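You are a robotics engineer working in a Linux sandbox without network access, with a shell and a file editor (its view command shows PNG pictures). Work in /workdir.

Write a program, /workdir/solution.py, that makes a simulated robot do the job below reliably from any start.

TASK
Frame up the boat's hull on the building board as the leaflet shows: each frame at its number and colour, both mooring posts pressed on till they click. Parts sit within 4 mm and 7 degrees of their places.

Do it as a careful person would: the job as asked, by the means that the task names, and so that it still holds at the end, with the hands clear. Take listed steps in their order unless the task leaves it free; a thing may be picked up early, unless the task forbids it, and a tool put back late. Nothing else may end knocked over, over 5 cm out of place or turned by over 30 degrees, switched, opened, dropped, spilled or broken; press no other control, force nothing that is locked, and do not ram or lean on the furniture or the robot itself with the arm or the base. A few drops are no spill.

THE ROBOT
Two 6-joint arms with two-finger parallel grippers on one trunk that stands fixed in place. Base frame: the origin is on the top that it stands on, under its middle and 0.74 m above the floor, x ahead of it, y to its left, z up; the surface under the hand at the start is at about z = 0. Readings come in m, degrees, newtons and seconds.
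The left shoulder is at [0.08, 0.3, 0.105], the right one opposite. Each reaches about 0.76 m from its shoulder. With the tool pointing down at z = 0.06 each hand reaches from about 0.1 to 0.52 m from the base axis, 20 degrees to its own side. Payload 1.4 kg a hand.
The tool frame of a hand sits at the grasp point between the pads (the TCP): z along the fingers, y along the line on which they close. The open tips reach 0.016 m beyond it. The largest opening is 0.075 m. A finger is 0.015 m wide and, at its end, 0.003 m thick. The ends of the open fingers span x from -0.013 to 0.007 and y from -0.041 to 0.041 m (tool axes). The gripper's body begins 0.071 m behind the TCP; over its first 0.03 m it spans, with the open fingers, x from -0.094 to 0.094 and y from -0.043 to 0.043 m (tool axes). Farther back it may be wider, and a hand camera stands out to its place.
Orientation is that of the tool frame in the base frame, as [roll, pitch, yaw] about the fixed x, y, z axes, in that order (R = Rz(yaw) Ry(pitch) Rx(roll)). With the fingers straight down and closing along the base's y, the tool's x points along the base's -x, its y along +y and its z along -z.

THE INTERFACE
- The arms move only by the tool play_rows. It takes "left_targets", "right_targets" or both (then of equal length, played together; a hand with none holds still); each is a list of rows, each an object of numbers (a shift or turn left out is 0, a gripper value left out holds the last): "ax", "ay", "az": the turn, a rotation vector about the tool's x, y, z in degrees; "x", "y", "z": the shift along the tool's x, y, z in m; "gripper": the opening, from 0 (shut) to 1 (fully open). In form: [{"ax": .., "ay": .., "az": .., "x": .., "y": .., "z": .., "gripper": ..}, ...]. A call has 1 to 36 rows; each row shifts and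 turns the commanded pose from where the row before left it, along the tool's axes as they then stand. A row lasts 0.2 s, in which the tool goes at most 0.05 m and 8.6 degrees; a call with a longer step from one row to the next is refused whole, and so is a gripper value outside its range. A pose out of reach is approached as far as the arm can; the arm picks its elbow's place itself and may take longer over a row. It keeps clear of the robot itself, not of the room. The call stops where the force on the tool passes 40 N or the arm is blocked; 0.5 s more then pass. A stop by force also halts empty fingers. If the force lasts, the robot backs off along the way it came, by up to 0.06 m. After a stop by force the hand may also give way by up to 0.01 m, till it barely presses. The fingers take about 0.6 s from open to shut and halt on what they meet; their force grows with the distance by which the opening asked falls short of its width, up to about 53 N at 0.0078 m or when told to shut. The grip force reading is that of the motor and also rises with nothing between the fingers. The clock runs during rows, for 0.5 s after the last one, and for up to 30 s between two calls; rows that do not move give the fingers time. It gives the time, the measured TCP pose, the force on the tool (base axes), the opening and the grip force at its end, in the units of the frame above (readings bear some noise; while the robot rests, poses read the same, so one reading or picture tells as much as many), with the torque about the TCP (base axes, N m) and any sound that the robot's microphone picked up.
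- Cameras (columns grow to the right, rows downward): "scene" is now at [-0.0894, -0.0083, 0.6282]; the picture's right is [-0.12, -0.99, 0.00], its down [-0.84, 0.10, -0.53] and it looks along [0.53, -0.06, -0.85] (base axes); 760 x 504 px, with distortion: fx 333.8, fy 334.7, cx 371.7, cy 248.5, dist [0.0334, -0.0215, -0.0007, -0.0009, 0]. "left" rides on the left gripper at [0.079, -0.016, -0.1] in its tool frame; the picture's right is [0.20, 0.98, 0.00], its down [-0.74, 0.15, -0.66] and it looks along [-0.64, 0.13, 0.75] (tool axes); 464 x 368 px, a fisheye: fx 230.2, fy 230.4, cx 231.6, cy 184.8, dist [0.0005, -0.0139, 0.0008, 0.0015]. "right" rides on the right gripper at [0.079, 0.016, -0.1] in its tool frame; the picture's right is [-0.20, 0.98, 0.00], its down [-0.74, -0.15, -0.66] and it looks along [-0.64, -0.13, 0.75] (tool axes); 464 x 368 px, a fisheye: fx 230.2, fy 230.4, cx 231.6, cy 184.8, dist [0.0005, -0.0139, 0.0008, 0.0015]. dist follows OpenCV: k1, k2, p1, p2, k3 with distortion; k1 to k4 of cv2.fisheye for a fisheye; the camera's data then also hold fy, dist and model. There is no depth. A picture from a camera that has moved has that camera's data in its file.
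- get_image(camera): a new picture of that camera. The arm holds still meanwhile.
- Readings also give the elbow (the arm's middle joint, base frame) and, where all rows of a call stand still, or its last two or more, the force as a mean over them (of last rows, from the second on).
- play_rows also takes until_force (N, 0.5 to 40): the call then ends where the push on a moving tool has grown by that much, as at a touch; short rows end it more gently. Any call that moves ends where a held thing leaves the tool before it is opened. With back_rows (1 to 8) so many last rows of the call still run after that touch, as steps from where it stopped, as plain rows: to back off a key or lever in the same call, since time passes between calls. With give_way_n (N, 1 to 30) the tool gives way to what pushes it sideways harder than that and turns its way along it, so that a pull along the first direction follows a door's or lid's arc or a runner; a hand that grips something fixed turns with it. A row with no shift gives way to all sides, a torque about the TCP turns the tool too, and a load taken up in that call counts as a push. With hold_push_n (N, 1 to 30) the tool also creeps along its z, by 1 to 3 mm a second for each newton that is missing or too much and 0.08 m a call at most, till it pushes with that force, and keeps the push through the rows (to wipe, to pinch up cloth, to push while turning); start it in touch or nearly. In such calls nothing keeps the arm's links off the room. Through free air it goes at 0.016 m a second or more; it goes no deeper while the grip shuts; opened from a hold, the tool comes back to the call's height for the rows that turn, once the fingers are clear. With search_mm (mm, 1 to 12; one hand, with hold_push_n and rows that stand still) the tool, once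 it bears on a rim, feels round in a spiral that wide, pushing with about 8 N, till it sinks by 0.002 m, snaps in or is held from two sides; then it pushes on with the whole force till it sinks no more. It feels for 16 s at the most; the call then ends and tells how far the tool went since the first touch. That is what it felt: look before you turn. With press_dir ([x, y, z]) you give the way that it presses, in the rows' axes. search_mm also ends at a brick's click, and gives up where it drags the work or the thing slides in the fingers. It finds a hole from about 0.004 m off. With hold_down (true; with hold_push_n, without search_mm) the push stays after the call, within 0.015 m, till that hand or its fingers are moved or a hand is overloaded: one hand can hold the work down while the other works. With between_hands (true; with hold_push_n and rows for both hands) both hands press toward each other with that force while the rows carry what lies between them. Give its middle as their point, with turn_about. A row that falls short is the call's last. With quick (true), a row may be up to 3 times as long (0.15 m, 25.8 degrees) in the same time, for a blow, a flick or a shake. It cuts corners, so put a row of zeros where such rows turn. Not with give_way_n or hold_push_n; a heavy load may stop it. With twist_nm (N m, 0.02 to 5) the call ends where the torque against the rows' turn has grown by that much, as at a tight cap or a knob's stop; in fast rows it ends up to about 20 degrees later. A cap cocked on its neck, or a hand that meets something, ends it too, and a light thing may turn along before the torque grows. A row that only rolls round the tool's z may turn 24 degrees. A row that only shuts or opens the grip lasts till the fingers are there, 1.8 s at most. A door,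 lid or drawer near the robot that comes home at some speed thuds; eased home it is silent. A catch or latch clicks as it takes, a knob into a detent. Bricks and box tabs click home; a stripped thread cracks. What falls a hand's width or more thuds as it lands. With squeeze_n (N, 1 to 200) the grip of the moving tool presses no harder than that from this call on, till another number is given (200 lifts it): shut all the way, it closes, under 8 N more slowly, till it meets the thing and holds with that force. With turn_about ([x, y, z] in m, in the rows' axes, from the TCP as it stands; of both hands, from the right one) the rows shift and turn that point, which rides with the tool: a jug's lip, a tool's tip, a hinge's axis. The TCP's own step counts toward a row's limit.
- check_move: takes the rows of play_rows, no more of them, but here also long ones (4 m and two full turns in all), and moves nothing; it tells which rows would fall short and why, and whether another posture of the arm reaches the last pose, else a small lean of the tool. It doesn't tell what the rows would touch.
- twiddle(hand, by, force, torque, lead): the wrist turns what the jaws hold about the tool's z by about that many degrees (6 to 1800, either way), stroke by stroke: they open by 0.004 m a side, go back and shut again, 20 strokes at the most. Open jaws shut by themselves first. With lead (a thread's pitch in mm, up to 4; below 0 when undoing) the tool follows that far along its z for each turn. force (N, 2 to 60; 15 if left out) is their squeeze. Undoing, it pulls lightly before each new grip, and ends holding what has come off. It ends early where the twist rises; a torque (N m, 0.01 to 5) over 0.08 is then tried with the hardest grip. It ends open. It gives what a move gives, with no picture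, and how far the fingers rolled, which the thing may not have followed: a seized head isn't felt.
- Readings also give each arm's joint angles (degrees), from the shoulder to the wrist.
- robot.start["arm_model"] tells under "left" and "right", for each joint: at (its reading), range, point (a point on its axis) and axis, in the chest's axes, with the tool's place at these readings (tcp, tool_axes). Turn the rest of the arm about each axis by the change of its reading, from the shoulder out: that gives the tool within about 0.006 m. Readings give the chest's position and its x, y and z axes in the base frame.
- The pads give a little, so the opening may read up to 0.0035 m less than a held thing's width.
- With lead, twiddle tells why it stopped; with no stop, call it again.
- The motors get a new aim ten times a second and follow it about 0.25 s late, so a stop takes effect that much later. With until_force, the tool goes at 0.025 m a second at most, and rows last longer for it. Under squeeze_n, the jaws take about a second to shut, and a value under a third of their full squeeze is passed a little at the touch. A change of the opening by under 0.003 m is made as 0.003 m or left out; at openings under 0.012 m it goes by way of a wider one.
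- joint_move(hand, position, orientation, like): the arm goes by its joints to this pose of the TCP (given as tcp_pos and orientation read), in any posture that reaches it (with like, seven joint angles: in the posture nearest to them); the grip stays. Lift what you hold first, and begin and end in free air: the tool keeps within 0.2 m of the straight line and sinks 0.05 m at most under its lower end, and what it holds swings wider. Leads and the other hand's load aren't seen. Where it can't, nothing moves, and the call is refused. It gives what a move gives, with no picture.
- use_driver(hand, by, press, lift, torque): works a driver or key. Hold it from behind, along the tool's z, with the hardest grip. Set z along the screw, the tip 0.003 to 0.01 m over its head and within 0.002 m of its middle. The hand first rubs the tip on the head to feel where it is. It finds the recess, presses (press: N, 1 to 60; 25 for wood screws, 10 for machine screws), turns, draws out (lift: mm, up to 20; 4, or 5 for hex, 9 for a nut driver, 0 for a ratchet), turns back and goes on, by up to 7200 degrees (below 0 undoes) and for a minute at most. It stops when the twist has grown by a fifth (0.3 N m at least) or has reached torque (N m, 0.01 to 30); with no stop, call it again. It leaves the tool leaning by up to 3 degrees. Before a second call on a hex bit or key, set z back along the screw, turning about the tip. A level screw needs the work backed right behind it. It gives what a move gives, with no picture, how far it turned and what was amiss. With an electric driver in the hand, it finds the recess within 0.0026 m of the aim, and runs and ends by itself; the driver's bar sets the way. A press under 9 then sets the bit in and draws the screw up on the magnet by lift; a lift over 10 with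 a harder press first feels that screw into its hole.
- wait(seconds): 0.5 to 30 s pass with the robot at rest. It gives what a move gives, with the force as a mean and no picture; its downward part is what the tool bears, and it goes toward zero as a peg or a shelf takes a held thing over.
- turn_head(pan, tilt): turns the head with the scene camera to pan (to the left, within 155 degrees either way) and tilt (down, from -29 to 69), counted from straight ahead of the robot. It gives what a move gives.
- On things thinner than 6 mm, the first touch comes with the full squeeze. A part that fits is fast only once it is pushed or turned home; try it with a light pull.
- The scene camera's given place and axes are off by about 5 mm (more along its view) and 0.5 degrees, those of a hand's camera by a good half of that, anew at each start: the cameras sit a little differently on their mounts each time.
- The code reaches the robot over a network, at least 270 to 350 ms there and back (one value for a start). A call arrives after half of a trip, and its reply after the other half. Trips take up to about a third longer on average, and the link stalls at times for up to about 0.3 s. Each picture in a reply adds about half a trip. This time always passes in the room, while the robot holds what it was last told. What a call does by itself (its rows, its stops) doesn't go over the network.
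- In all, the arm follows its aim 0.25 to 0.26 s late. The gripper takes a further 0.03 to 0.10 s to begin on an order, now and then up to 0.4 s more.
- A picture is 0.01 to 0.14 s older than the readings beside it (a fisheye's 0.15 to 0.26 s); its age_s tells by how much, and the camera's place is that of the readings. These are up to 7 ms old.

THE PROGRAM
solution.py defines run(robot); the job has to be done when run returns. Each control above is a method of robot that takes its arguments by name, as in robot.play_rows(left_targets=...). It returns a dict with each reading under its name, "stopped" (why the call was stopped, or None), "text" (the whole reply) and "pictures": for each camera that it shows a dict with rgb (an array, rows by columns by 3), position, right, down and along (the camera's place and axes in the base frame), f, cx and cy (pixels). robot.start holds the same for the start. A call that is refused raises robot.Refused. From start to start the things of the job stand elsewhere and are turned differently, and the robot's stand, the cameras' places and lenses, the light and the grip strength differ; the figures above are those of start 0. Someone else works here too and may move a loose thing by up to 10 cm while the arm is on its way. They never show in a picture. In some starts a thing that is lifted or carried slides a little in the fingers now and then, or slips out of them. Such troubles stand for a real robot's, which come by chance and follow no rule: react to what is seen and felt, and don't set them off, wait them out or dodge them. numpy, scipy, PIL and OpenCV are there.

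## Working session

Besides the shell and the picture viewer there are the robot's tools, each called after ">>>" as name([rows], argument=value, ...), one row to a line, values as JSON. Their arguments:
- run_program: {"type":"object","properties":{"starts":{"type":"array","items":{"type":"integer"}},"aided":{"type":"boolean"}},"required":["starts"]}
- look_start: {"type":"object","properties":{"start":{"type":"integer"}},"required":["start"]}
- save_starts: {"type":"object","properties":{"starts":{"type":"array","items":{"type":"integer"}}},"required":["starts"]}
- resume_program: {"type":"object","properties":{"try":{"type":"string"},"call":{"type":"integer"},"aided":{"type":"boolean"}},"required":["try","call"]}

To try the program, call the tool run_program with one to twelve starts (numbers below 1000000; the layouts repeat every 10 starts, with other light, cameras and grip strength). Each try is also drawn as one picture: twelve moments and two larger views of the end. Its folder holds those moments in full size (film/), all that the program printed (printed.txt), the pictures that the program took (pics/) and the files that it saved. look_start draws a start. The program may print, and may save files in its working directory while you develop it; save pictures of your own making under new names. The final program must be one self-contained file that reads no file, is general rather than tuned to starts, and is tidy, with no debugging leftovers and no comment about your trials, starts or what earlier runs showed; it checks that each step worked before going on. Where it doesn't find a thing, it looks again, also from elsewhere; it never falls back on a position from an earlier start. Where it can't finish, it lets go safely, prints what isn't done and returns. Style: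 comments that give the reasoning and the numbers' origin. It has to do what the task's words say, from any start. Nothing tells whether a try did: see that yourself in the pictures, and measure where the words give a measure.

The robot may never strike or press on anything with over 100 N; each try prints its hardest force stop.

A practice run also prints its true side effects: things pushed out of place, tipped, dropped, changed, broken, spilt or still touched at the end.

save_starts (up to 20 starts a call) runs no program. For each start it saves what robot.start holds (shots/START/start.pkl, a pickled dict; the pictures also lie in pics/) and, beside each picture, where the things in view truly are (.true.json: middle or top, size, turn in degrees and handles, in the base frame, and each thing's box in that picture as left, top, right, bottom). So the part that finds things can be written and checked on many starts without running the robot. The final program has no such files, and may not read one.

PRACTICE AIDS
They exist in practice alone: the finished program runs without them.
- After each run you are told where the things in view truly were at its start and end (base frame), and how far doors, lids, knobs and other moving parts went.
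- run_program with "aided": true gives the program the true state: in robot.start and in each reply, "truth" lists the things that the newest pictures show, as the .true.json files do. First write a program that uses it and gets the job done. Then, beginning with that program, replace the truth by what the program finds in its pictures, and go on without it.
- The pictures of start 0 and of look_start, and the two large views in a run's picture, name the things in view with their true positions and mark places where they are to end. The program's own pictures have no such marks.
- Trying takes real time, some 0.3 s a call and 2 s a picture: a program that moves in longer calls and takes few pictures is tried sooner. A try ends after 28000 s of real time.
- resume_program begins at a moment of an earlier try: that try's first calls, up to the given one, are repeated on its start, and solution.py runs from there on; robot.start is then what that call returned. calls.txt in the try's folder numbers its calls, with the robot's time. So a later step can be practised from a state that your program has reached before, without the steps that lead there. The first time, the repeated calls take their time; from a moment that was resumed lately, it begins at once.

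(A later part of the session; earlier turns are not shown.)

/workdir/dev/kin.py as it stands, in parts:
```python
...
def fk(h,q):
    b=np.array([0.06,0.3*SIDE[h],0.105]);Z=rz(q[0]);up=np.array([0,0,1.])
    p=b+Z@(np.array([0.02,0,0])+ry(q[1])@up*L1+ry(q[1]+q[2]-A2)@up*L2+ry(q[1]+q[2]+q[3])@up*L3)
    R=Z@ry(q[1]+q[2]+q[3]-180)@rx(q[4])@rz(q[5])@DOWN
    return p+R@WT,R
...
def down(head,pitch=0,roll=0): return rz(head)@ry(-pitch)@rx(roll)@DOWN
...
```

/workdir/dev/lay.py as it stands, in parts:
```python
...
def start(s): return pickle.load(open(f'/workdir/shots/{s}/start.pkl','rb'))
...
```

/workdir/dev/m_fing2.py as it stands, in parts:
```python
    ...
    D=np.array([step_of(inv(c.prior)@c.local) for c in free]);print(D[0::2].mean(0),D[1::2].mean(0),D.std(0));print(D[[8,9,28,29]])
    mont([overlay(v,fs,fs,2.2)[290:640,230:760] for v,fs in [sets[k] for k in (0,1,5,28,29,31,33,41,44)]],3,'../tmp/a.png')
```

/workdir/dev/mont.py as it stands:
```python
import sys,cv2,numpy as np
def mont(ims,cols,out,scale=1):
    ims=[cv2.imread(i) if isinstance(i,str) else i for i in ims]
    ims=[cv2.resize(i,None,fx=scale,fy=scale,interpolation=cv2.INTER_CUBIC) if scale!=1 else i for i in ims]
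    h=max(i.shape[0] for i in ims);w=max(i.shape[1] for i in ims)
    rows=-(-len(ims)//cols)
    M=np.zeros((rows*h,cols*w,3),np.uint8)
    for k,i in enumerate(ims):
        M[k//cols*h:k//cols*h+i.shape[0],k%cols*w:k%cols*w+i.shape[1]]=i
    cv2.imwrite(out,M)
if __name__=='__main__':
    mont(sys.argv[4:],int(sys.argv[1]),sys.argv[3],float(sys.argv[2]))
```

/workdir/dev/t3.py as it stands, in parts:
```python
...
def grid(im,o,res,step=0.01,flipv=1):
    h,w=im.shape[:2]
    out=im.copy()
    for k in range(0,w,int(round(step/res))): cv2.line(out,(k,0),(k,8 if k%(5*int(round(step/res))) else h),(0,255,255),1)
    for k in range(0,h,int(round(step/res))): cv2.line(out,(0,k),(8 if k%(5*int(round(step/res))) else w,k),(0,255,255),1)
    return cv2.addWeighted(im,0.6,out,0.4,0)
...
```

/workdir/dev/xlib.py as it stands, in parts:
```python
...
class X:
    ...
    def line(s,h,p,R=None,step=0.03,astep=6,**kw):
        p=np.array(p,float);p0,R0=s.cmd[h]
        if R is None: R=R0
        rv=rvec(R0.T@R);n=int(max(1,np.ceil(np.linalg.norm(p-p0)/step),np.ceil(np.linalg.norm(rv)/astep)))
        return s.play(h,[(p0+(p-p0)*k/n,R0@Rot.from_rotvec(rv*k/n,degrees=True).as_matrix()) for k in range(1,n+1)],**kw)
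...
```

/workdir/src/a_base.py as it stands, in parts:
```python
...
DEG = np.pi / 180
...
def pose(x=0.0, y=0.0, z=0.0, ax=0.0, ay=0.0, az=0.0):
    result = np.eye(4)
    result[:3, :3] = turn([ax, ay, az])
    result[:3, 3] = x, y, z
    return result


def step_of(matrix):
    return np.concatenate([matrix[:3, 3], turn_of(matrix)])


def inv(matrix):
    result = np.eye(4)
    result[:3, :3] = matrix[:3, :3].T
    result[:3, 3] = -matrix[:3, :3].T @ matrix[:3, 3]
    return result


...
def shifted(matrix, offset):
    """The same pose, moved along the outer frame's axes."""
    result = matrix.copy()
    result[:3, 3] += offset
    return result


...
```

```bash
cd /workdir; ls -la --time-style=full-iso runs/008_start14/d.pkl runs/008_start23/d.pkl; grep "real per" runs/008*/printed.txt; python3 - <<'E'
import pickle,numpy as np
np.set_printoptions(precision=2,suppress=True,linewidth=200,floatmode='fixed')
for s in (14,23):
    D=pickle.load(open(f'runs/008_start{s}/d.pkl','rb'))
    for i,(tag,qc,qr,pc,pr,F,mF,t) in enumerate(D):
        if s==23 and tag.startswith('step'): continue
        print(tag,'dq',qr-qc,'mv',(qc-D[i-1][1]).round(1) if tag.startswith('step') else '','dp',((pr-pc)*1e3).round(1),'z %.1f'%(pr[2]*1e3),mF or '')
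E
```

```text
-rw-r--r-- 1 agent agent 24004 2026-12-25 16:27:31.648924490 +0000 runs/008_start14/d.pkl
-rw-r--r-- 1 agent agent 23661 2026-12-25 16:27:26.123155805 +0000 runs/008_start23/d.pkl
runs/008_start14/printed.txt:real per call 0.49119886645564326
runs/008_start23/printed.txt:real per call 0.4693086897885358
start dq [ 0.07 -0.32  0.39  0.24  0.48  0.50] mv  dp [-3.10  0.00  0.10] z 100.1 [-2.46, -1.62, -0.45]
step0 dq [ 0.03 -0.33  0.26  0.05  0.44  0.43] mv [-0.10  0.20 -0.40  0.10  0.00  0.10] dp [-1.80  0.40  1.10] z 101.1 
step0 dq [ 0.04 -0.29  0.28  0.01  0.40  0.32] mv [-0.10  0.20 -0.40  0.10  0.00  0.10] dp [-1.70  0.50  0.70] z 100.7 
step0 dq [ 0.06 -0.33  0.41 -0.14  0.31  0.24] mv [-0.10  0.20 -0.40  0.10  0.00  0.10] dp [-1.50  0.50  0.50] z 100.5 
step0 dq [ 0.08 -0.07 -0.00 -0.08  0.47  0.42] mv [ 0.10 -0.20  0.40 -0.10 -0.00 -0.10] dp [-0.70  1.60  0.50] z 100.5 
step0 dq [ 0.06  0.15 -0.32  0.06  0.38  0.42] mv [ 0.10 -0.20  0.40 -0.10 -0.00 -0.10] dp [0.00 1.60 0.30] z 100.3 
step0 dq [-0.02  0.35 -0.26  0.23  0.47  0.49] mv [ 0.10 -0.20  0.40 -0.10 -0.00 -0.10] dp [-0.60  0.70 -1.70] z 98.3 
step0 dq [-0.05  0.36 -0.22  0.28  0.48  0.59] mv [ 0.10 -0.20  0.40 -0.10 -0.00 -0.10] dp [-0.80  0.20 -2.10] z 97.9 
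step0 dq [ 0.01  0.38 -0.03  0.33  0.47  0.48] mv [ 0.10 -0.20  0.40 -0.10 -0.00 -0.10] dp [-1.80  0.20 -3.20] z 96.8 
step0 dq [0.01 0.18 0.31 0.18 0.47 0.48] mv [-0.10  0.20 -0.40  0.10  0.00  0.10] dp [-2.40 -0.20 -3.30] z 96.7 
step0 dq [0.04 0.04 0.27 0.16 0.41 0.41] mv [-0.10  0.20 -0.40  0.10  0.00  0.10] dp [-2.20  0.10 -2.00] z 98.0 
step1 dq [ 0.02 -0.14  0.28 -0.04  0.45  0.51] mv [ 0.10  0.20 -0.30  0.10 -0.00 -0.10] dp [-1.50  0.40 -0.40] z 99.6 
step1 dq [-0.00 -0.25  0.31 -0.11  0.49  0.56] mv [ 0.10  0.20 -0.30  0.10 -0.00 -0.10] dp [-1.30  0.40  0.30] z 100.3 
step1 dq [-0.04 -0.06 -0.14 -0.21  0.49  0.58] mv [ 0.10  0.20 -0.30  0.10 -0.00 -0.10] dp [0.60 1.30 1.30] z 101.3 
step1 dq [ 0.08  0.07 -0.36 -0.10  0.45  0.47] mv [-0.10 -0.20  0.30 -0.10  0.00  0.10] dp [0.50 2.30 1.30] z 101.3 
step1 dq [ 0.17  0.18 -0.18  0.06  0.31  0.29] mv [-0.10 -0.20  0.30 -0.10  0.00  0.10] dp [-0.80  2.00 -0.60] z 99.4 
step1 dq [ 0.12  0.23 -0.22  0.06  0.29  0.24] mv [-0.10 -0.20  0.30 -0.10  0.00  0.10] dp [-0.40  1.70 -0.80] z 99.2 
step1 dq [ 0.08  0.32 -0.13  0.33  0.32  0.17] mv [-0.10 -0.20  0.20 -0.10  0.00  0.10] dp [-1.60  0.80 -2.20] z 97.8 
step1 dq [ 0.19  0.49 -0.41  0.46  0.29  0.08] mv [-0.10 -0.20  0.20 -0.10  0.00  0.10] dp [-1.50  1.80 -2.20] z 97.8 
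step1 dq [ 0.07  0.32 -0.17  0.36  0.33  0.19] mv [ 0.10  0.20 -0.20  0.10 -0.00 -0.10] dp [-1.50  0.70 -2.10] z 97.9 
step1 dq [-0.02  0.20  0.06  0.24  0.36  0.27] mv [ 0.10  0.20 -0.20  0.10 -0.00 -0.10] dp [-1.50 -0.10 -2.20] z 97.8 
step2 dq [ 0.01  0.14  0.27 -0.11  0.30  0.19] mv [ 0.00  0.00 -0.30  0.20  0.00  0.00] dp [-1.00  0.40 -2.50] z 98.5 
step2 dq [ 0.01  0.19  0.35 -0.24  0.30  0.20] mv [ 0.00  0.00 -0.30  0.20  0.00  0.00] dp [-0.80  0.50 -3.20] z 98.8 
step2 dq [ 0.02  0.09  0.42 -0.56  0.29  0.18] mv [ 0.00  0.00 -0.30  0.20  0.00  0.00] dp [ 0.10  1.10 -2.50] z 100.5 
step2 dq [-0.01  0.17 -0.00 -0.23  0.30  0.21] mv [ 0.00 -0.00  0.30 -0.20  0.00  0.00] dp [ 0.40  1.00 -1.20] z 100.8 
step2 dq [ 0.02  0.17 -0.19 -0.03  0.29  0.17] mv [ 0.00 -0.00  0.30 -0.20  0.00  0.00] dp [ 0.20  1.20 -0.40] z 100.6 
step2 dq [ 0.03  0.16 -0.38  0.17  0.29  0.17] mv [ 0.00 -0.00  0.30 -0.20  0.00  0.00] dp [0.10 1.20 0.50] z 100.5 
step2 dq [ 0.02  0.16 -0.17  0.38  0.39  0.27] mv [ 0.00 -0.00  0.30 -0.20  0.00  0.00] dp [-1.40  0.40 -0.80] z 98.2 
step2 dq [-0.02  0.18 -0.26  0.64  0.24  0.17] mv [ 0.00 -0.00  0.30 -0.20  0.00  0.00] dp [-1.70 -0.60 -0.70] z 97.3 
step2 dq [-0.05  0.10  0.05  0.33  0.37  0.30] mv [ 0.00  0.00 -0.30  0.20  0.00  0.00] dp [-1.70 -0.50 -1.50] z 97.5 
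step2 dq [-0.00  0.14  0.15  0.14  0.27  0.18] mv [ 0.00  0.00 -0.30  0.20  0.00  0.00] dp [-1.40 -0.10 -2.10] z 97.9 
dither0 dq [ 0.06  0.19  0.02  0.50 -0.01 -0.48] mv  dp [-2.10 -0.40 -2.10] z 96.9 [1.67, 1.32, 0.26]
dither1 dq [-0.03  0.19 -0.14 -0.11  0.29  0.40] mv  dp [ 0.50  0.80 -0.70] z 119.2 
dither2 dq [-0.10 -0.26  0.31 -0.03 -0.04 -0.09] mv  dp [-0.40 -1.30  0.50] z 111.5 
dither3 dq [ 0.06 -0.06  0.18  0.01 -0.02  0.00] mv  dp [-0.80  0.00 -0.50] z 97.6 
dither0 dq [ 0.15  0.54 -0.39 -0.38 -0.44 -0.54] mv  dp [ 2.60  2.00 -1.80] z 113.7 [3.59, 2.47, 1.17]
dither1 dq [-0.03  0.16 -0.12  0.25  0.31  0.42] mv  dp [-0.80 -0.10 -0.90] z 110.1 
dither2 dq [ 0.01  0.19 -0.23  0.31  0.15 -0.07] mv  dp [-0.60  0.30 -0.60] z 98.1 
dither3 dq [ 0.05 -0.04 -0.05 -0.10  0.30  0.36] mv  dp [-0.20  1.10  0.60] z 114.1 
dither0 dq [ 0.06 -0.06 -0.05 -0.45 -0.24 -0.38] mv  dp [1.80 1.20 1.30] z 123.2 [-3.62, -2.35, -1.08]
dither1 dq [-0.04  0.06 -0.36 -0.20  0.04  0.06] mv  dp [1.90 0.80 1.60] z 115.2 
dither2 dq [0.01 0.21 0.17 0.09 0.00 0.07] mv  dp [-0.90 -0.50 -2.60] z 98.6 
dither3 dq [-0.04 -0.08  0.47 -0.14  0.18  0.25] mv  dp [-1.10 -0.60 -1.70] z 103.7 
dither0 dq [-0.02 -0.58  0.81 -0.86  0.64  0.71] mv  dp [-0.40  1.30  1.00] z 121.4 [-3.04, -2.54, -1.11]
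dither1 dq [-0.01  0.16 -0.26  0.21  0.40  0.16] mv  dp [-0.50  0.90 -0.20] z 105.5 
dither2 dq [ 0.07  0.12 -0.39  0.15  0.01 -0.03] mv  dp [0.40 1.00 1.00] z 108.4 
dither3 dq [ 0.04 -0.08  0.44  0.04 -0.08 -0.22] mv  dp [-1.60 -0.70 -1.70] z 111.3 
low dq [ 0.08  0.26 -0.11  1.65  0.33  0.55] mv  dp [-6.40 -2.60 -3.00] z 47.0 
press dq [0.09 0.18 0.21 0.21 0.39 0.42] mv  dp [-2.70  0.20 -2.80] z 44.7 [3.16, 1.64, 0.53]
press dq [0.09 0.06 0.30 0.37 0.35 0.39] mv  dp [-3.50 -0.40 -2.50] z 42.5 [2.92, 1.71, -0.13]
press dq [ 0.10 -0.01  0.19  0.19  0.38  0.46] mv  dp [-2.40  0.40 -1.20] z 41.3 [2.03, 1.31, 0.84]
press dq [ 0.04 -0.20  0.44  0.14  0.37  0.43] mv  dp [-2.80 -0.50 -0.90] z 39.1 [1.82, 1.29, 0.59]
press dq [ 0.07 -0.18  0.37  0.33  0.31  0.37] mv  dp [-3.30 -0.60 -0.90] z 36.6 [1.49, 1.28, 1.49]
press dq [ 0.08 -0.29  0.08  0.73  0.31  0.36] mv  dp [-3.40 -0.60  1.10] z 36.1 [0.53, 0.95, 5.01]
press dq [ 0.07 -0.51  0.05  0.90  0.27  0.38] mv  dp [-3.50 -0.90  2.90] z 35.4 [-0.31, 0.61, 9.9]
press dq [ 0.06 -0.83  0.08  1.04  0.31  0.43] mv  dp [-3.80 -1.10  5.10] z 35.1 [-1.04, -0.14, 12.81]
press dq [ 0.06 -1.03 -0.03  1.27  0.26  0.45] mv  dp [-3.80 -1.30  7.10] z 34.6 [-2.2, -0.56, 15.63]
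press dq [ 0.05 -1.16 -0.28  1.57  0.18  0.38] mv  dp [-3.50 -1.40  9.10] z 34.1 [-3.22, -1.03, 18.42]
press dq [ 0.02 -1.52 -0.10  1.52  0.18  0.46] mv  dp [-3.50 -1.80 11.10] z 33.6 [-4.2, -1.73, 21.3]
press dq [0.00 0.00 0.00 0.00 0.00 0.00] mv  dp [0.00 0.00 0.00] z 32.7 [-5.6, -2.11, 24.21]
press dq [0.00 0.00 0.00 0.00 0.00 0.00] mv  dp [0.00 0.00 0.00] z 34.1 [-10.51, -4.5, 35.36]
slide dq [ 0.01 -1.11 -0.50  2.39 -0.11  0.55] mv  dp [-4.70 -3.70  9.30] z 26.8 
slide dq [-0.09 -1.09 -0.49  2.56 -0.08  0.78] mv  dp [-5.00 -5.00  8.90] z 26.4 
slide dq [-0.08 -1.16 -0.26  2.51 -0.27  0.92] mv  dp [-5.50 -6.00  8.40] z 25.9 
slide dq [0.00 0.00 0.00 0.00 0.00 0.00] mv  dp [0.00 0.00 0.00] z 26.8 
slide dq [0.00 0.00 0.00 0.00 0.00 0.00] mv  dp [0.00 0.00 0.00] z 34.3 
slide dq [0.00 0.00 0.00 0.00 0.00 0.00] mv  dp [0.00 0.00 0.00] z 25.7 
slide dq [0.00 0.00 0.00 0.00 0.00 0.00] mv  dp [0.00 0.00 0.00] z 34.5 
slide dq [ 0.12 -0.73 -0.96  3.20 -0.79  0.73] mv  dp [-5.50 -5.60  8.20] z 25.7 
slide dq [ 0.10 -0.79 -0.88  2.96 -0.41  0.62] mv  dp [-5.40 -4.40  8.30] z 25.8 
slide dq [ 0.16 -0.73 -0.90  2.81 -0.21  0.51] mv  dp [-5.40 -3.00  8.00] z 25.5 
slide dq [ 0.21 -0.68 -1.00  2.76 -0.04  0.30] mv  dp [-5.30 -1.70  8.10] z 25.6 
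slide dq [ 0.24 -0.65 -1.05  2.65  0.17  0.21] mv  dp [-5.20 -0.50  8.10] z 25.6 
slide dq [ 0.15 -0.77 -0.87  2.34  0.62  0.07] mv  dp [-5.00  0.40  8.30] z 25.8 
start dq [ 0.07 -0.29  0.12  0.60  0.47  0.56] mv  dp [-3.50 -0.30  1.00] z 101.0 [-3.13, -2.19, -1.16]
dither0 dq [ 0.06  0.28 -0.59  0.72  0.10 -0.32] mv  dp [-1.00  0.50  0.20] z 99.2 [-1.83, -1.04, -0.82]
dither1 dq [0.02 0.06 0.31 0.05 0.30 0.44] mv  dp [-1.60 -0.20 -2.20] z 117.7 
dither2 dq [-0.02  0.19 -0.38  0.22 -0.07 -0.18] mv  dp [0.50 0.10 0.30] z 111.3 
dither3 dq [ 0.06 -0.09  0.00  0.16  0.06  0.02] mv  dp [-0.90  0.20  0.50] z 98.6 
dither0 dq [ 0.01  0.27 -0.03 -0.31 -0.28 -0.44] mv  dp [ 1.60  0.40 -1.60] z 113.9 [2.96, 1.89, 0.67]
dither1 dq [-0.02  0.34 -0.05  0.44  0.38  0.40] mv  dp [-1.80 -0.40 -2.90] z 108.1 
dither2 dq [-0.10  0.05 -0.12  0.03  0.26  0.10] mv  dp [0.30 0.10 0.10] z 98.8 
dither3 dq [ 0.06 -0.09  0.56 -0.04  0.26  0.11] mv  dp [-2.30 -0.10 -2.30] z 111.2 
dither0 dq [ 0.15 -0.79  1.10 -1.12 -0.24 -0.50] mv  dp [0.20 1.20 1.60] z 123.5 [-3.4, -2.33, -1.33]
dither1 dq [ 0.04  0.08 -0.24  0.16 -0.00 -0.22] mv  dp [-0.00  0.50  0.50] z 114.1 
dither2 dq [ 0.02 -0.12  0.15 -0.16  0.22 -0.08] mv  dp [-0.30  0.80  0.30] z 101.5 
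dither3 dq [-0.06 -0.03  0.03  0.10  0.25  0.13] mv  dp [-0.50 -0.20 -0.00] z 105.4 
dither0 dq [-0.05 -0.36  0.06 -0.36  0.52  0.74] mv  dp [0.40 1.10 2.80] z 123.2 [-3.65, -3.04, -1.42]
dither1 dq [0.10 0.00 0.10 0.12 0.22 0.13] mv  dp [-1.50  0.70 -0.70] z 105.0 
dither2 dq [-0.11 -0.34  0.81 -0.18  0.32  0.04] mv  dp [-2.00 -1.20 -1.50] z 105.9 
dither3 dq [-0.06 -0.14  0.30 -0.30  0.25 -0.00] mv  dp [ 0.00  0.20 -0.30] z 112.7 
low dq [-0.10 -0.04  0.45  1.13  0.79  0.68] mv  dp [-6.50 -2.90 -3.20] z 46.8 
press dq [-0.05 -0.16  0.56  0.03  0.67  0.50] mv  dp [-3.00 -0.50 -1.90] z 45.6 [3.1, 1.65, 0.36]
press dq [-0.04 -0.26  0.53  0.04  0.70  0.51] mv  dp [-2.90 -0.20 -0.90] z 44.1 [2.36, 1.2, 0.42]
press dq [-0.01 -0.40  0.96 -0.11  0.65  0.46] mv  dp [-4.10 -0.80 -1.90] z 40.6 [2.4, 1.4, 0.51]
press dq [-0.06 -0.47  0.60  0.16  0.71  0.53] mv  dp [-3.40 -0.70  0.20] z 40.2 [0.4, -0.41, 0.5]
press dq [-0.07 -0.47  0.50  0.15  0.72  0.48] mv  dp [-2.90 -0.40  0.80] z 38.3 [1.32, 0.83, 1.3]
press dq [-0.08 -0.59  0.46  0.07  0.71  0.54] mv  dp [-2.30 -0.20  2.00] z 37.0 [-0.27, 0.08, 1.03]
press dq [-0.06 -0.83  0.48  0.21  0.65  0.54] mv  dp [-2.60 -0.40  3.70] z 36.2 [0.67, 0.82, 9.4]
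press dq [-0.02 -0.87  0.05  0.74  0.55  0.49] mv  dp [-2.60 -0.30  5.80] z 35.8 [-3.66, -1.71, 8.32]
press dq [ 0.01 -0.93 -0.31  1.17  0.32  0.46] mv  dp [-2.30 -0.60  7.80] z 35.3 [-2.06, -0.51, 14.41]
press dq [-0.06 -0.96 -0.73  1.71  0.39  0.51] mv  dp [-2.10 -1.00  9.80] z 34.8 [-3.62, -1.44, 16.22]
press dq [0.00 0.00 0.00 0.00 0.00 0.00] mv  dp [0.00 0.00 0.00] z 34.3 [-4.07, -0.97, 20.3]
press dq [ 0.21 -0.87 -0.06  1.60 -0.56  0.47] mv  dp [-4.40 -3.00  5.90] z 25.9 [-8.62, -2.88, 32.98]
slide dq [ 0.10 -0.89 -0.17  1.76 -0.61  0.56] mv  dp [-3.90 -4.00  6.50] z 26.5 
slide dq [ 0.13 -0.98  0.01  1.72 -0.91  0.80] mv  dp [-4.10 -5.10  6.40] z 26.4 
slide dq [ 0.11 -0.98 -0.04  1.89 -1.12  0.87] mv  dp [-4.10 -6.10  6.60] z 26.6 
slide dq [ 0.15 -0.91 -0.19  2.12 -1.55  0.98] mv  dp [-3.80 -7.10  6.90] z 26.9 
slide dq [ 0.10 -0.80 -0.31  2.44 -1.71  1.13] mv  dp [-4.10 -8.50  6.40] z 26.4 
slide dq [ 0.23 -0.65 -0.48  2.61 -1.76  1.08] mv  dp [-4.60 -7.70  6.00] z 26.0 
slide dq [ 0.32 -0.62 -0.52  2.52 -1.79  0.92] mv  dp [-4.50 -6.70  6.00] z 26.0 
slide dq [ 0.37 -0.52 -0.68  2.49 -1.62  0.72] mv  dp [-4.30 -5.30  6.00] z 26.0 
slide dq [ 0.42 -0.46 -0.78  2.43 -1.45  0.52] mv  dp [-4.20 -4.00  6.00] z 26.0 
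slide dq [ 0.40 -0.65 -0.44  2.07 -1.08  0.41] mv  dp [-4.60 -3.10  5.90] z 25.9 
slide dq [ 0.40 -0.65 -0.43  1.90 -0.80  0.27] mv  dp [-4.50 -1.90  5.90] z 25.9 
slide dq [ 0.46 -0.58 -0.52  1.71 -0.65  0.17] mv  dp [-4.00 -0.40  5.90] z 25.9 
slide dq [ 0.49 -0.68 -0.32  1.40 -0.47 -0.08] mv  dp [-4.00  0.70  5.90] z 25.9 
```

```bash
cd /workdir
cat > src/e_kin.py <<'E'
# ---------------------------------------------------------------- the arms' geometry
# Link sizes are from robot.start["arm_model"].  The joints are pan, shoulder, elbow
# (0 when straight), wrist pitch, wrist side and roll.  All of this works on stacks of poses.

UPPER_ARM, FOREARM, WRIST = 264.0, 252.24, 74.0
SHOULDER, GRASP_POINT = np.array([20.0, 0.0, 105.0]), np.array([44.0, 0.0, 166.3])
JOINT_LOW = np.array([-148, -88, 10, -74, -88, -118.0])
JOINT_HIGH = np.array([148, 118, 161, 101.7, 88, 118.0])
DOWN = pose(ay=180)


def spin(axis, angles):
    angles = np.asarray(angles, float) * DEG
    i, j = (axis + 1) % 3, (axis + 2) % 3
    result = np.tile(np.eye(4), angles.shape + (1, 1))
    result[..., i, i] = result[..., j, j] = np.cos(angles)
    result[..., j, i], result[..., i, j] = np.sin(angles), -np.sin(angles)
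    return result


def pointing(heading, pitch):
    """The tool's turn with the camera opposite `heading`, and the fingers `pitch` ahead of down."""
    return spin(2, heading) @ spin(1, -np.asarray(pitch, float)) @ DOWN


def links(joints):
    """Frames of the shoulder, elbow, wrist, wrist's side joint and tool, seen from the arm's foot."""
    q = np.moveaxis(np.asarray(joints, float), -1, 0)
    shoulder = spin(2, q[0]) @ pose(*SHOULDER) @ spin(1, q[1])
    elbow = shoulder @ pose(z=UPPER_ARM) @ spin(1, q[2])
    wrist = elbow @ pose(z=FOREARM) @ spin(1, q[3])
    side = wrist @ pose(z=WRIST) @ DOWN @ spin(0, q[4])
    return shoulder, elbow, wrist, side, side @ spin(2, q[5]) @ DOWN @ pose(*GRASP_POINT)


def solve(tools):
    """Joints for tool poses seen from the arm's foot; the elbow is straight where they are too far."""
    centre = tools[..., :3, 3] - tools[..., :3, :3] @ GRASP_POINT
    pan = np.arctan2(centre[..., 1], centre[..., 0]) / DEG
    rest = spin(2, -pan) @ tools @ DOWN
    lean = np.arctan2(rest[..., 0, 2], rest[..., 2, 2]) + np.pi
    out = np.hypot(centre[..., 0], centre[..., 1]) - SHOULDER[0] - WRIST * np.sin(lean)
    up = centre[..., 2] - SHOULDER[2] - WRIST * np.cos(lean)
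    elbow = np.arccos(np.clip((out ** 2 + up ** 2 - UPPER_ARM ** 2 - FOREARM ** 2) / (2 * UPPER_ARM * FOREARM), -1, 1))
    shoulder = np.arctan2(out, up) - np.arctan2(FOREARM * np.sin(elbow), UPPER_ARM + FOREARM * np.cos(elbow))
    return np.stack([pan * DEG, shoulder, elbow, lean - shoulder - elbow, np.arcsin(np.clip(-rest[..., 1, 2], -1, 1)),
                     np.arctan2(rest[..., 1, 0], rest[..., 1, 1])], -1) / DEG


def leeway(joints):
    """Degrees to the nearest joint limit."""
    return np.minimum(joints - JOINT_LOW, JOINT_HIGH - joints).min(-1)


E
cat > dev/e5.py <<'E'
import pickle
def run(robot):
    np.set_printoptions(precision=2,suppress=True,linewidth=200)
    h='right';foot=pose(60,-300);S={}
    def tool(q): return foot@links(q)[-1]
    def read():
        T=np.eye(4);T[:3,:3]=Rotation.from_euler('xyz',S['r'][h+'_orientation'],degrees=True).as_matrix();T[:3,3]=np.array(S['r'][h+'_tcp_pos'])*1e3;return T
    def qr(): return solve(inv(foot)@read())
    def play(qs,hold=0):
        rows=[]
        for q in qs:
            s=step_of(inv(tool(S['c']))@tool(q));S['c']=np.array(q)
            rows.append(dict(zip(('x','y','z','ax','ay','az'),map(float,s*[.001,.001,.001,1,1,1]))))
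        S['r']=robot.play_rows(right_targets=rows+[{}]*hold)
    P=np.array([470,-60,130.]);R=pointing(0,28)
    T=shifted(R,P);S['r']=robot.joint_move(hand=h,position=list(P/1e3),orientation=list(Rotation.from_matrix(R[:3,:3]).as_euler('xyz',degrees=True)));S['c']=solve(inv(foot)@T)
    LAG=np.array([.06,.3,.3,.3,.35,.35]);rng=np.random.default_rng(1);D=[]
    for k in range(24):
        T=shifted(R,P+rng.uniform(-1,1,3)*[8,8,5]);q=solve(inv(foot)@T);mode=k%3
        for it in range(6):
            if it==4: T=shifted(T,[0,0,-6]);q0=q;q=solve(inv(foot)@T)
            if it==5: T=shifted(T,[0,0,-6]);q0=q;q=solve(inv(foot)@T)
            a=qr();e=q-a;c=S['c']
            if mode==0: play([q if it==0 else c+e],1)
            if mode==1: play([q+LAG*np.clip(e/0.1,-1,1)],1)
            if mode==2:
                n=q+LAG*np.clip(e/0.1,-1,1)*0.7;play([c+(n-c)*t for t in(.4,.7,.9,1)],1)
            D.append((mode,it,q,a,c,S['c'],qr(),read()[:3,3]-T[:3,3],S['r'][h+'_force']))
    for k in range(6):
        play([S['c']]);D.append((9,k,q,q,S['c'],S['c'],qr(),read()[:3,3]-T[:3,3],S['r'][h+'_force']))
    pickle.dump(D,open('d.pkl','wb'))
E
cat src/a_base.py src/e_kin.py dev/e5.py > solution.py; cd dev; python3 - <<'E'
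from dv import *
import kin
exec(open('../src/e_kin.py').read())
q=np.array([20,30,60,50,10,-40.]);p,R=kin.fk('right',q+[0,0,kin.A2,-kin.A2,0,0]);T=links(q)[-1];print((pose(60,-300)@T)[:3,3]-p*1e3,abs(T[:3,:3]-R).max(),solve(T),abs(pointing(20,30)[:3,:3]-kin.down(20,30)).max())
E
```

```text
[0. 0. 0.] 5.551115123125783e-16 [ 20.  30.  60.  50.  10. -40.] 1.1102230246251565e-16
```

>>> run_program(starts=[14], aided=true)

```text
start 14: the program ran to its end; ended at 209 s after 151 calls; force stops 0; side effects: none; picture: runs/009_start14/film.png
truly, at the start (base frame, m): plywood keel middle [0.274, 0.208, 0.049], turned -90.0 degrees; hull frame middle [0.182, -0.176, 0.04], turned -96.0 degrees; hull frame middle [0.228, -0.181, 0.04], turned -96.0 degrees; hull frame middle [0.274, -0.186, 0.04], turned -96.0 degrees; hull frame middle [0.32, -0.191, 0.04], turned -96.0 degrees; hull frame middle [0.278, -0.333, 0.04], turned -87.0 degrees; hull frame middle [0.324, -0.331, 0.04], turned -87.0 degrees; hull frame middle [0.369, -0.329, 0.04], turned -87.0 degrees; hull frame middle [0.415, -0.326, 0.04], turned -87.0 degrees; motor bed middle [0.3, -0.508, 0.016], turned -77.0 degrees; servo bed middle [0.356, -0.45, 0.016], turned -111.0 degrees; ballast saddle middle [0.515, -0.454, 0.012], turned -84.0 degrees; deck stringer middle [0.195, 0.211, 0.023], turned -90.0 degrees; deck stringer middle [0.235, 0.205, 0.023], turned -90.0 degrees; pointed foredeck middle [0.614, -0.318, 0.008], turned -91.0 degrees; rounded afterdeck middle [0.493, 0.331, 0.008], turned -125.0 degrees
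truly, at the end (base frame, m): plywood keel middle [0.274, 0.208, 0.049], turned -90.0 degrees; hull frame middle [0.182, -0.176, 0.04], turned -96.0 degrees; hull frame middle [0.228, -0.181, 0.04], turned -96.0 degrees; hull frame middle [0.274, -0.186, 0.04], turned -96.0 degrees; hull frame middle [0.32, -0.191, 0.04], turned -96.0 degrees; hull frame middle [0.278, -0.333, 0.04], turned -87.0 degrees; hull frame middle [0.324, -0.331, 0.04], turned -87.0 degrees; hull frame middle [0.369, -0.329, 0.04], turned -87.0 degrees; hull frame middle [0.415, -0.326, 0.04], turned -87.0 degrees; motor bed middle [0.3, -0.508, 0.016], turned -77.0 degrees; ballast saddle middle [0.515, -0.454, 0.012], turned -84.0 degrees; deck stringer middle [0.195, 0.211, 0.023], turned -90.0 degrees; deck stringer middle [0.235, 0.205, 0.023], turned -90.0 degrees; pointed foredeck middle [0.614, -0.318, 0.008], turned -91.0 degrees; rounded afterdeck middle [0.493, 0.331, 0.008], turned -125.0 degrees; mooring post middle [0.509, 0.439, 0.011], turned 179.0 degrees
```

```bash
cd /workdir; python3 - <<'E'
import pickle,numpy as np
np.set_printoptions(precision=2,suppress=True,linewidth=200,floatmode='fixed')
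D=pickle.load(open('runs/009_start14/d.pkl','rb'))
for m in range(3):
    for it in range(6):
        E=np.array([d[7] for d in D if d[0]==m and d[1]==it]);print(m,it,'rms',np.sqrt((E**2).mean(0)),'mean',E.mean(0))
for d in D[:12]+D[-7:]:
    m,it,q,a,c,c2,b,e,F=d;print(m,it,'want',q-a,'cmd-read before',c2-a,'after',c2-b,'e',e)
import matplotlib;matplotlib.use('Agg');import matplotlib.pyplot as P
f,ax=P.subplots(2,3,figsize=(15,8))
for j in range(6):
    x=np.array([(d[5]-d[3])[j] for d in D]);y=np.array([(d[5]-d[6])[j] for d in D]);ax.flat[j].scatter(x,y,c=[d[0]%9 for d in D],s=12);ax.flat[j].grid();ax.flat[j].set_xlim(-2.5,2.5)
P.savefig('tmp/a.png')
E
```

```text
0 0 rms [1.81 1.32 1.89] mean [ 0.63  0.78 -0.74]
0 1 rms [0.62 0.60 0.94] mean [-0.07  0.25  0.61]
0 2 rms [0.72 0.56 1.73] mean [-0.49 -0.33 -0.13]
0 3 rms [2.01 1.06 2.33] mean [-0.47 -0.12  0.23]
0 4 rms [2.02 1.71 2.59] mean [-1.52 -1.39 -1.78]
0 5 rms [0.51 0.45 0.96] mean [-0.01 -0.22  0.21]
1 0 rms [1.54 1.44 1.14] mean [1.36 1.24 0.93]
1 1 rms [1.16 0.51 0.87] mean [0.08 0.02 0.25]
1 2 rms [0.89 0.90 0.91] mean [0.49 0.37 0.55]
1 3 rms [0.71 0.65 0.88] mean [-0.12  0.21 -0.09]
1 4 rms [1.69 1.14 1.02] mean [-1.64 -1.08 -0.27]
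1 5 rms [1.88 1.21 1.49] mean [-1.82 -1.14 -1.15]
2 0 rms [1.35 1.13 1.24] mean [0.99 0.83 0.34]
2 1 rms [0.95 0.98 0.89] mean [0.48 0.54 0.42]
2 2 rms [1.00 0.93 1.34] mean [0.88 0.79 1.01]
2 3 rms [1.01 0.97 1.45] mean [0.30 0.46 0.35]
2 4 rms [1.78 0.85 1.56] mean [-1.74 -0.77 -1.21]
2 5 rms [1.94 1.17 1.39] mean [-1.90 -1.12 -1.28]
0 0 want [ 0.91  1.33 -0.97 -1.31 -2.24 -2.72] cmd-read before [ 0.91  1.33 -0.97 -1.31 -2.24 -2.72] after [ 0.10  0.19 -0.07 -0.63 -0.55 -0.49] e [-2.79 -1.31  0.26]
0 1 want [ 0.10  0.19 -0.07 -0.63 -0.55 -0.49] cmd-read before [ 0.20  0.37 -0.14 -1.25 -1.09 -0.98] after [ 0.07 -0.08  0.44 -1.06 -0.63 -0.59] e [-0.19  0.39  0.16]
0 2 want [-0.03 -0.27  0.51 -0.44 -0.08 -0.10] cmd-read before [ 0.04 -0.34  0.95 -1.50 -0.71 -0.69] after [ 0.09 -0.09 -0.37 -0.29 -0.73 -0.68] e [ 0.21  0.19 -3.74]
0 3 want [ 0.02 -0.01 -0.81  0.77 -0.10 -0.09] cmd-read before [ 0.11 -0.11 -1.19  0.48 -0.83 -0.78] after [ 0.03 -0.24 -0.00  0.31 -0.30 -0.41] e [3.51 1.69 1.66]
0 4 want [-0.06 -0.38  2.11 -0.91  0.43  0.28] cmd-read before [-0.04 -0.62  2.11 -0.60  0.13 -0.13] after [ 0.05 -0.34  0.01 -0.30  0.04 -0.16] e [-1.39 -2.21 -1.24]
0 5 want [ 0.03 -0.28  1.67 -2.08  0.34  0.24] cmd-read before [ 0.08 -0.62  1.68 -2.38  0.39  0.08] after [ 0.01 -0.31  0.19 -0.66  0.27 -0.00] e [-0.49 -0.61  0.96]
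1 0 want [-1.63  0.52 -3.93  2.89  0.88  1.66] cmd-read before [-1.69  0.82 -4.23  3.19  1.23  2.01] after [-0.03  0.16  0.11  0.48  0.61  0.65] e [2.32 0.51 1.37]
1 1 want [ 0.03 -0.14  0.41  0.18  0.26  0.30] cmd-read before [ 0.04 -0.44  0.71  0.48  0.61  0.65] after [-0.04 -0.18 -0.05  0.48  0.63  0.68] e [-0.28 -0.29 -0.63]
1 2 want [-0.06  0.12 -0.35  0.18  0.28  0.33] cmd-read before [-0.10  0.42 -0.65  0.48  0.63  0.68] after [-0.12  0.18  0.11  0.31  0.66  0.70] e [1.32 0.91 1.37]
1 3 want [-0.09 -0.12  0.41  0.01  0.31  0.35] cmd-read before [-0.14 -0.42  0.71  0.04  0.66  0.70] after [-0.07 -0.42  0.73 -0.06  0.58  0.66] e [1.22 0.41 1.37]
1 4 want [-0.02 -0.37  2.21 -1.61  0.23  0.31] cmd-read before [-0.03 -0.67  2.51 -1.91  0.58  0.66] after [-0.07 -0.15 -0.08 -0.55  0.36  0.34] e [-2.28 -0.89 -1.13]
1 5 want [-0.06 -0.05  1.31 -1.74  0.01 -0.01] cmd-read before [-0.10 -0.19  1.61 -2.04  0.05 -0.03] after [-0.07 -0.24  0.14 -0.83  0.16  0.11] e [-2.28 -1.39 -2.13]
2 5 want [ 0.01 -0.35  2.32 -2.52 -0.07  0.13] cmd-read before [ 0.01 -0.56  2.53 -2.73 -0.24  0.37] after [ 0.08 -0.05 -0.25 -0.35 -0.21  0.29] e [-1.72 -1.61 -1.42]
9 0 want [0.00 0.00 0.00 0.00 0.00 0.00] cmd-read before [ 0.00 -0.21  0.21 -0.21 -0.17  0.25] after [ 0.06 -0.01 -0.31 -0.24 -0.16  0.28] e [-1.52 -1.51 -1.32]
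9 1 want [0.00 0.00 0.00 0.00 0.00 0.00] cmd-read before [ 0.00 -0.21  0.21 -0.21 -0.17  0.25] after [ 0.06 -0.02 -0.28 -0.27 -0.16  0.28] e [-1.52 -1.51 -1.22]
9 2 want [0.00 0.00 0.00 0.00 0.00 0.00] cmd-read before [ 0.00 -0.21  0.21 -0.21 -0.17  0.25] after [ 0.07  0.02 -0.34 -0.24 -0.16  0.28] e [-1.62 -1.61 -1.22]
9 3 want [0.00 0.00 0.00 0.00 0.00 0.00] cmd-read before [ 0.00 -0.21  0.21 -0.21 -0.17  0.25] after [ 0.07  0.02 -0.34 -0.24 -0.16  0.28] e [-1.62 -1.61 -1.22]
9 4 want [0.00 0.00 0.00 0.00 0.00 0.00] cmd-read before [ 0.00 -0.21  0.21 -0.21 -0.17  0.25] after [ 0.07  0.02 -0.32 -0.27 -0.16  0.28] e [-1.62 -1.61 -1.12]
9 5 want [0.00 0.00 0.00 0.00 0.00 0.00] cmd-read before [ 0.00 -0.21  0.21 -0.21 -0.17  0.25] after [ 0.07  0.02 -0.32 -0.27 -0.16  0.28] e [-1.62 -1.61 -1.12]Traceback (most recent call last):
  File "<stdin>", line 9, in <module>
ModuleNotFoundError: No module named 'matplotlib'
```

```bash
cd /workdir; cat > dev/plot.py <<'E'
import numpy as np,cv2
def scatter(x,y,xl,yl,c=None,size=(520,380),label=''):
    im=np.full((size[1],size[0],3),255,np.uint8)
    X=lambda v:int((v-xl[0])/(xl[1]-xl[0])*size[0]);Y=lambda v:int((yl[1]-v)/(yl[1]-yl[0])*size[1])
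    for v in np.linspace(*xl,11): cv2.line(im,(X(v),0),(X(v),size[1]),(220,220,220));cv2.putText(im,'%.3g'%round(v,6),(X(v),size[1]-4),0,.35,(0,0,0))
    for v in np.linspace(*yl,11): cv2.line(im,(0,Y(v)),(size[0],Y(v)),(220,220,220));cv2.putText(im,'%.3g'%round(v,6),(2,Y(v)),0,.35,(0,0,0))
    for i,(a,b) in enumerate(zip(x,y)): cv2.circle(im,(X(a),Y(b)),3,[(0,0,220),(0,160,0),(220,0,0),(0,150,200)][0 if c is None else c[i]%4],-1)
    cv2.putText(im,label,(40,18),0,.5,(0,0,0));return im
E
cd dev; python3 - <<'E'
import pickle,numpy as np
from plot import *;from mont import mont
D=pickle.load(open('../runs/009_start14/d.pkl','rb'))[:-6]
mont([scatter([(d[5]-d[3])[j] for d in D],[(d[5]-d[6])[j] for d in D],(-2.5,2.5),(-1.25,1.25),[d[0] for d in D],label='joint %d'%j) for j in range(6)],3,'../tmp/a.png')
E
```

```text
(no output)
```

View /workdir/tmp/a.png

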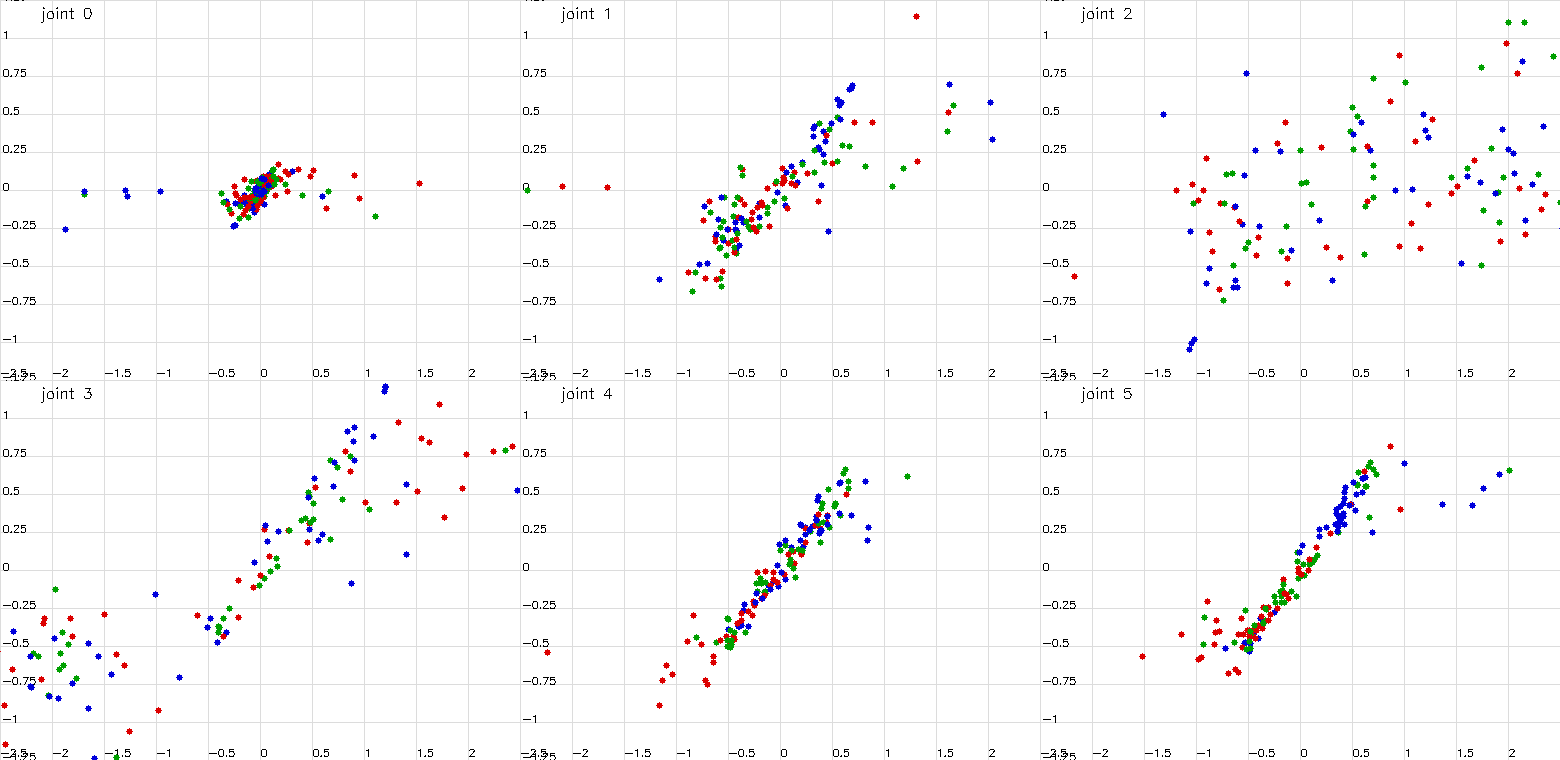

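```bash
cd /workdir; python3 - <<'E'
s=open('dev/e5.py').read()
a=s.index("    LAG=np");
s=s[:a]+'''    D=[];q=S['c'].copy()
    import os
    J=(1,2) if robot.start['head pan, tilt'][1]<49 else (3,0)
    for j in J:
        for d in [1]*28+[-1]*28:
            q=q+np.eye(6)[j]*d*0.1;play([q],1);D.append((j,q,qr(),S['r'][h+'_joint angles'],S['r'][h+'_force'],S['r'][h+'_wrist_torque'],read()[:3,3]-tool(q)[:3,3]))
    pickle.dump(D,open('d.pkl','wb'))
'''
open('dev/e6.py','w').write(s)
E
cat src/a_base.py src/e_kin.py dev/e6.py > solution.py
```

```text
(no output)
```

>>> run_program(starts=[14,23], aided=true)

```text
start 14: the program ran to its end; ended at 135 s after 113 calls; force stops 0; side effects: none; picture: runs/010_start14/film.png
truly, at the start (base frame, m): plywood keel middle [0.274, 0.208, 0.049], turned -90.0 degrees; hull frame middle [0.182, -0.176, 0.04], turned -96.0 degrees; hull frame middle [0.228, -0.181, 0.04], turned -96.0 degrees; hull frame middle [0.274, -0.186, 0.04], turned -96.0 degrees; hull frame middle [0.32, -0.191, 0.04], turned -96.0 degrees; hull frame middle [0.278, -0.333, 0.04], turned -87.0 degrees; hull frame middle [0.324, -0.331, 0.04], turned -87.0 degrees; hull frame middle [0.369, -0.329, 0.04], turned -87.0 degrees; hull frame middle [0.415, -0.326, 0.04], turned -87.0 degrees; motor bed middle [0.3, -0.508, 0.016], turned -77.0 degrees; servo bed middle [0.356, -0.45, 0.016], turned -111.0 degrees; ballast saddle middle [0.515, -0.454, 0.012], turned -84.0 degrees; deck stringer middle [0.195, 0.211, 0.023], turned -90.0 degrees; deck stringer middle [0.235, 0.205, 0.023], turned -90.0 degrees; pointed foredeck middle [0.614, -0.318, 0.008], turned -91.0 degrees; rounded afterdeck middle [0.493,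 0.331, 0.008], turned -125.0 degrees
truly, at the end (base frame, m): plywood keel middle [0.274, 0.208, 0.049], turned -90.0 degrees; hull frame middle [0.182, -0.176, 0.04], turned -96.0 degrees; hull frame middle [0.228, -0.181, 0.04], turned -96.0 degrees; hull frame middle [0.274, -0.186, 0.04], turned -96.0 degrees; hull frame middle [0.32, -0.191, 0.04], turned -96.0 degrees; hull frame middle [0.278, -0.333, 0.04], turned -87.0 degrees; hull frame middle [0.324, -0.331, 0.04], turned -87.0 degrees; hull frame middle [0.369, -0.329, 0.04], turned -87.0 degrees; hull frame middle [0.415, -0.326, 0.04], turned -87.0 degrees; motor bed middle [0.3, -0.508, 0.016], turned -77.0 degrees; ballast saddle middle [0.515, -0.454, 0.012], turned -84.0 degrees; deck stringer middle [0.195, 0.211, 0.023], turned -90.0 degrees; deck stringer middle [0.235, 0.205, 0.023], turned -90.0 degrees; pointed foredeck middle [0.614, -0.318, 0.008], turned -91.0 degrees; rounded afterdeck middle [0.493, 0.331, 0.008], turned -125.0 degrees; mooring post middle [0.509, 0.439, 0.011], turned 179.0 degrees

start 23: the program ran to its end; ended at 140 s after 113 calls; force stops 0; side effects: none; picture: runs/010_start23/film.png
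truly, at the start (base frame, m): plywood keel middle [0.339, 0.197, 0.049], turned -89.0 degrees; hull frame middle [0.235, -0.214, 0.04], turned -84.0 degrees; hull frame middle [0.281, -0.209, 0.04], turned -84.0 degrees; hull frame middle [0.327, -0.204, 0.04], turned -84.0 degrees; hull frame middle [0.373, -0.2, 0.04], turned -84.0 degrees; hull frame middle [0.206, -0.336, 0.04], turned -98.0 degrees; hull frame middle [0.252, -0.342, 0.04], turned -98.0 degrees; hull frame middle [0.297, -0.349, 0.04], turned -98.0 degrees; hull frame middle [0.343, -0.355, 0.04], turned -98.0 degrees; motor bed middle [0.355, -0.493, 0.016], turned -119.0 degrees; servo bed middle [0.44, -0.413, 0.016], turned -89.0 degrees; ballast saddle middle [0.435, -0.476, 0.012], turned -124.0 degrees; deck stringer middle [0.259, 0.2, 0.023], turned -89.0 degrees; deck stringer middle [0.3, 0.194, 0.023], turned -89.0 degrees; pointed foredeck middle [0.578, -0.338, 0.008], turned -122.0 degrees; rounded afterdeck middle [0.519, 0.304, 0.008], turned -74.0 degrees
truly, at the end (base frame, m): plywood keel middle [0.339, 0.197, 0.049], turned -89.0 degrees; hull frame middle [0.235, -0.214, 0.04], turned -84.0 degrees; hull frame middle [0.281, -0.209, 0.04], turned -84.0 degrees; hull frame middle [0.327, -0.204, 0.04], turned -84.0 degrees; hull frame middle [0.373, -0.2, 0.04], turned -84.0 degrees; hull frame middle [0.206, -0.336, 0.04], turned -98.0 degrees; hull frame middle [0.297, -0.349, 0.04], turned -98.0 degrees; motor bed middle [0.355, -0.493, 0.016], turned -119.0 degrees; servo bed middle [0.44, -0.413, 0.016], turned -89.0 degrees; ballast saddle middle [0.435, -0.476, 0.012], turned -124.0 degrees; deck stringer middle [0.259, 0.2, 0.023], turned -89.0 degrees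; deck stringer middle [0.3, 0.194, 0.023], turned -89.0 degrees; pointed foredeck middle [0.578, -0.338, 0.008], turned -122.0 degrees; rounded afterdeck middle [0.519, 0.304, 0.008], turned -74.0 degrees; mooring post middle [0.478, 0.437, 0.011], turned -174.0 degrees; mooring post middle [0.366, 0.423, 0.011], turned -154.0 degrees
```

```bash
cd /workdir/dev; python3 - <<'E'
import pickle,numpy as np
from plot import *;from mont import mont
ims=[]
for s in (14,23):
    D=pickle.load(open(f'../runs/010_start{s}/d.pkl','rb'))
    for k in (0,56):
        E=D[k:k+56];j=E[0][0]
        A=np.array([[-d[3][0],d[3][1],d[3][3]-13.76,d[3][4]+13.76,d[3][5]-90,d[3][6]] for d in E]);A[:,0]*=-1
        c=np.array([d[1] for d in E]);r=np.array([d[2] for d in E])
        ims.append(scatter(np.r_[c[:,j],c[:,j]]-c[0,j],np.r_[r[:,j],A[:,j]]-c[0,j],(-1,4),(-1,4),[0]*56+[1]*56,label='joint %d read vs cmd'%j))
        ims.append(scatter(np.tile(np.arange(56),4),(r-c)[:,:4].T.ravel(),(0,60),(-1.25,1.25),np.repeat([0,1,2,3],56),label='read-cmd q0 red q1 green q2 blue q3 yellow'))
        ims.append(scatter(np.tile(np.arange(56),3),np.array([d[4] for d in E]).T.ravel(),(0,60),(-10,10),np.repeat([0,1,2],56),label='F'))
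mont(ims,3,'../tmp/a.png')
E
```

```text
(no output)
```

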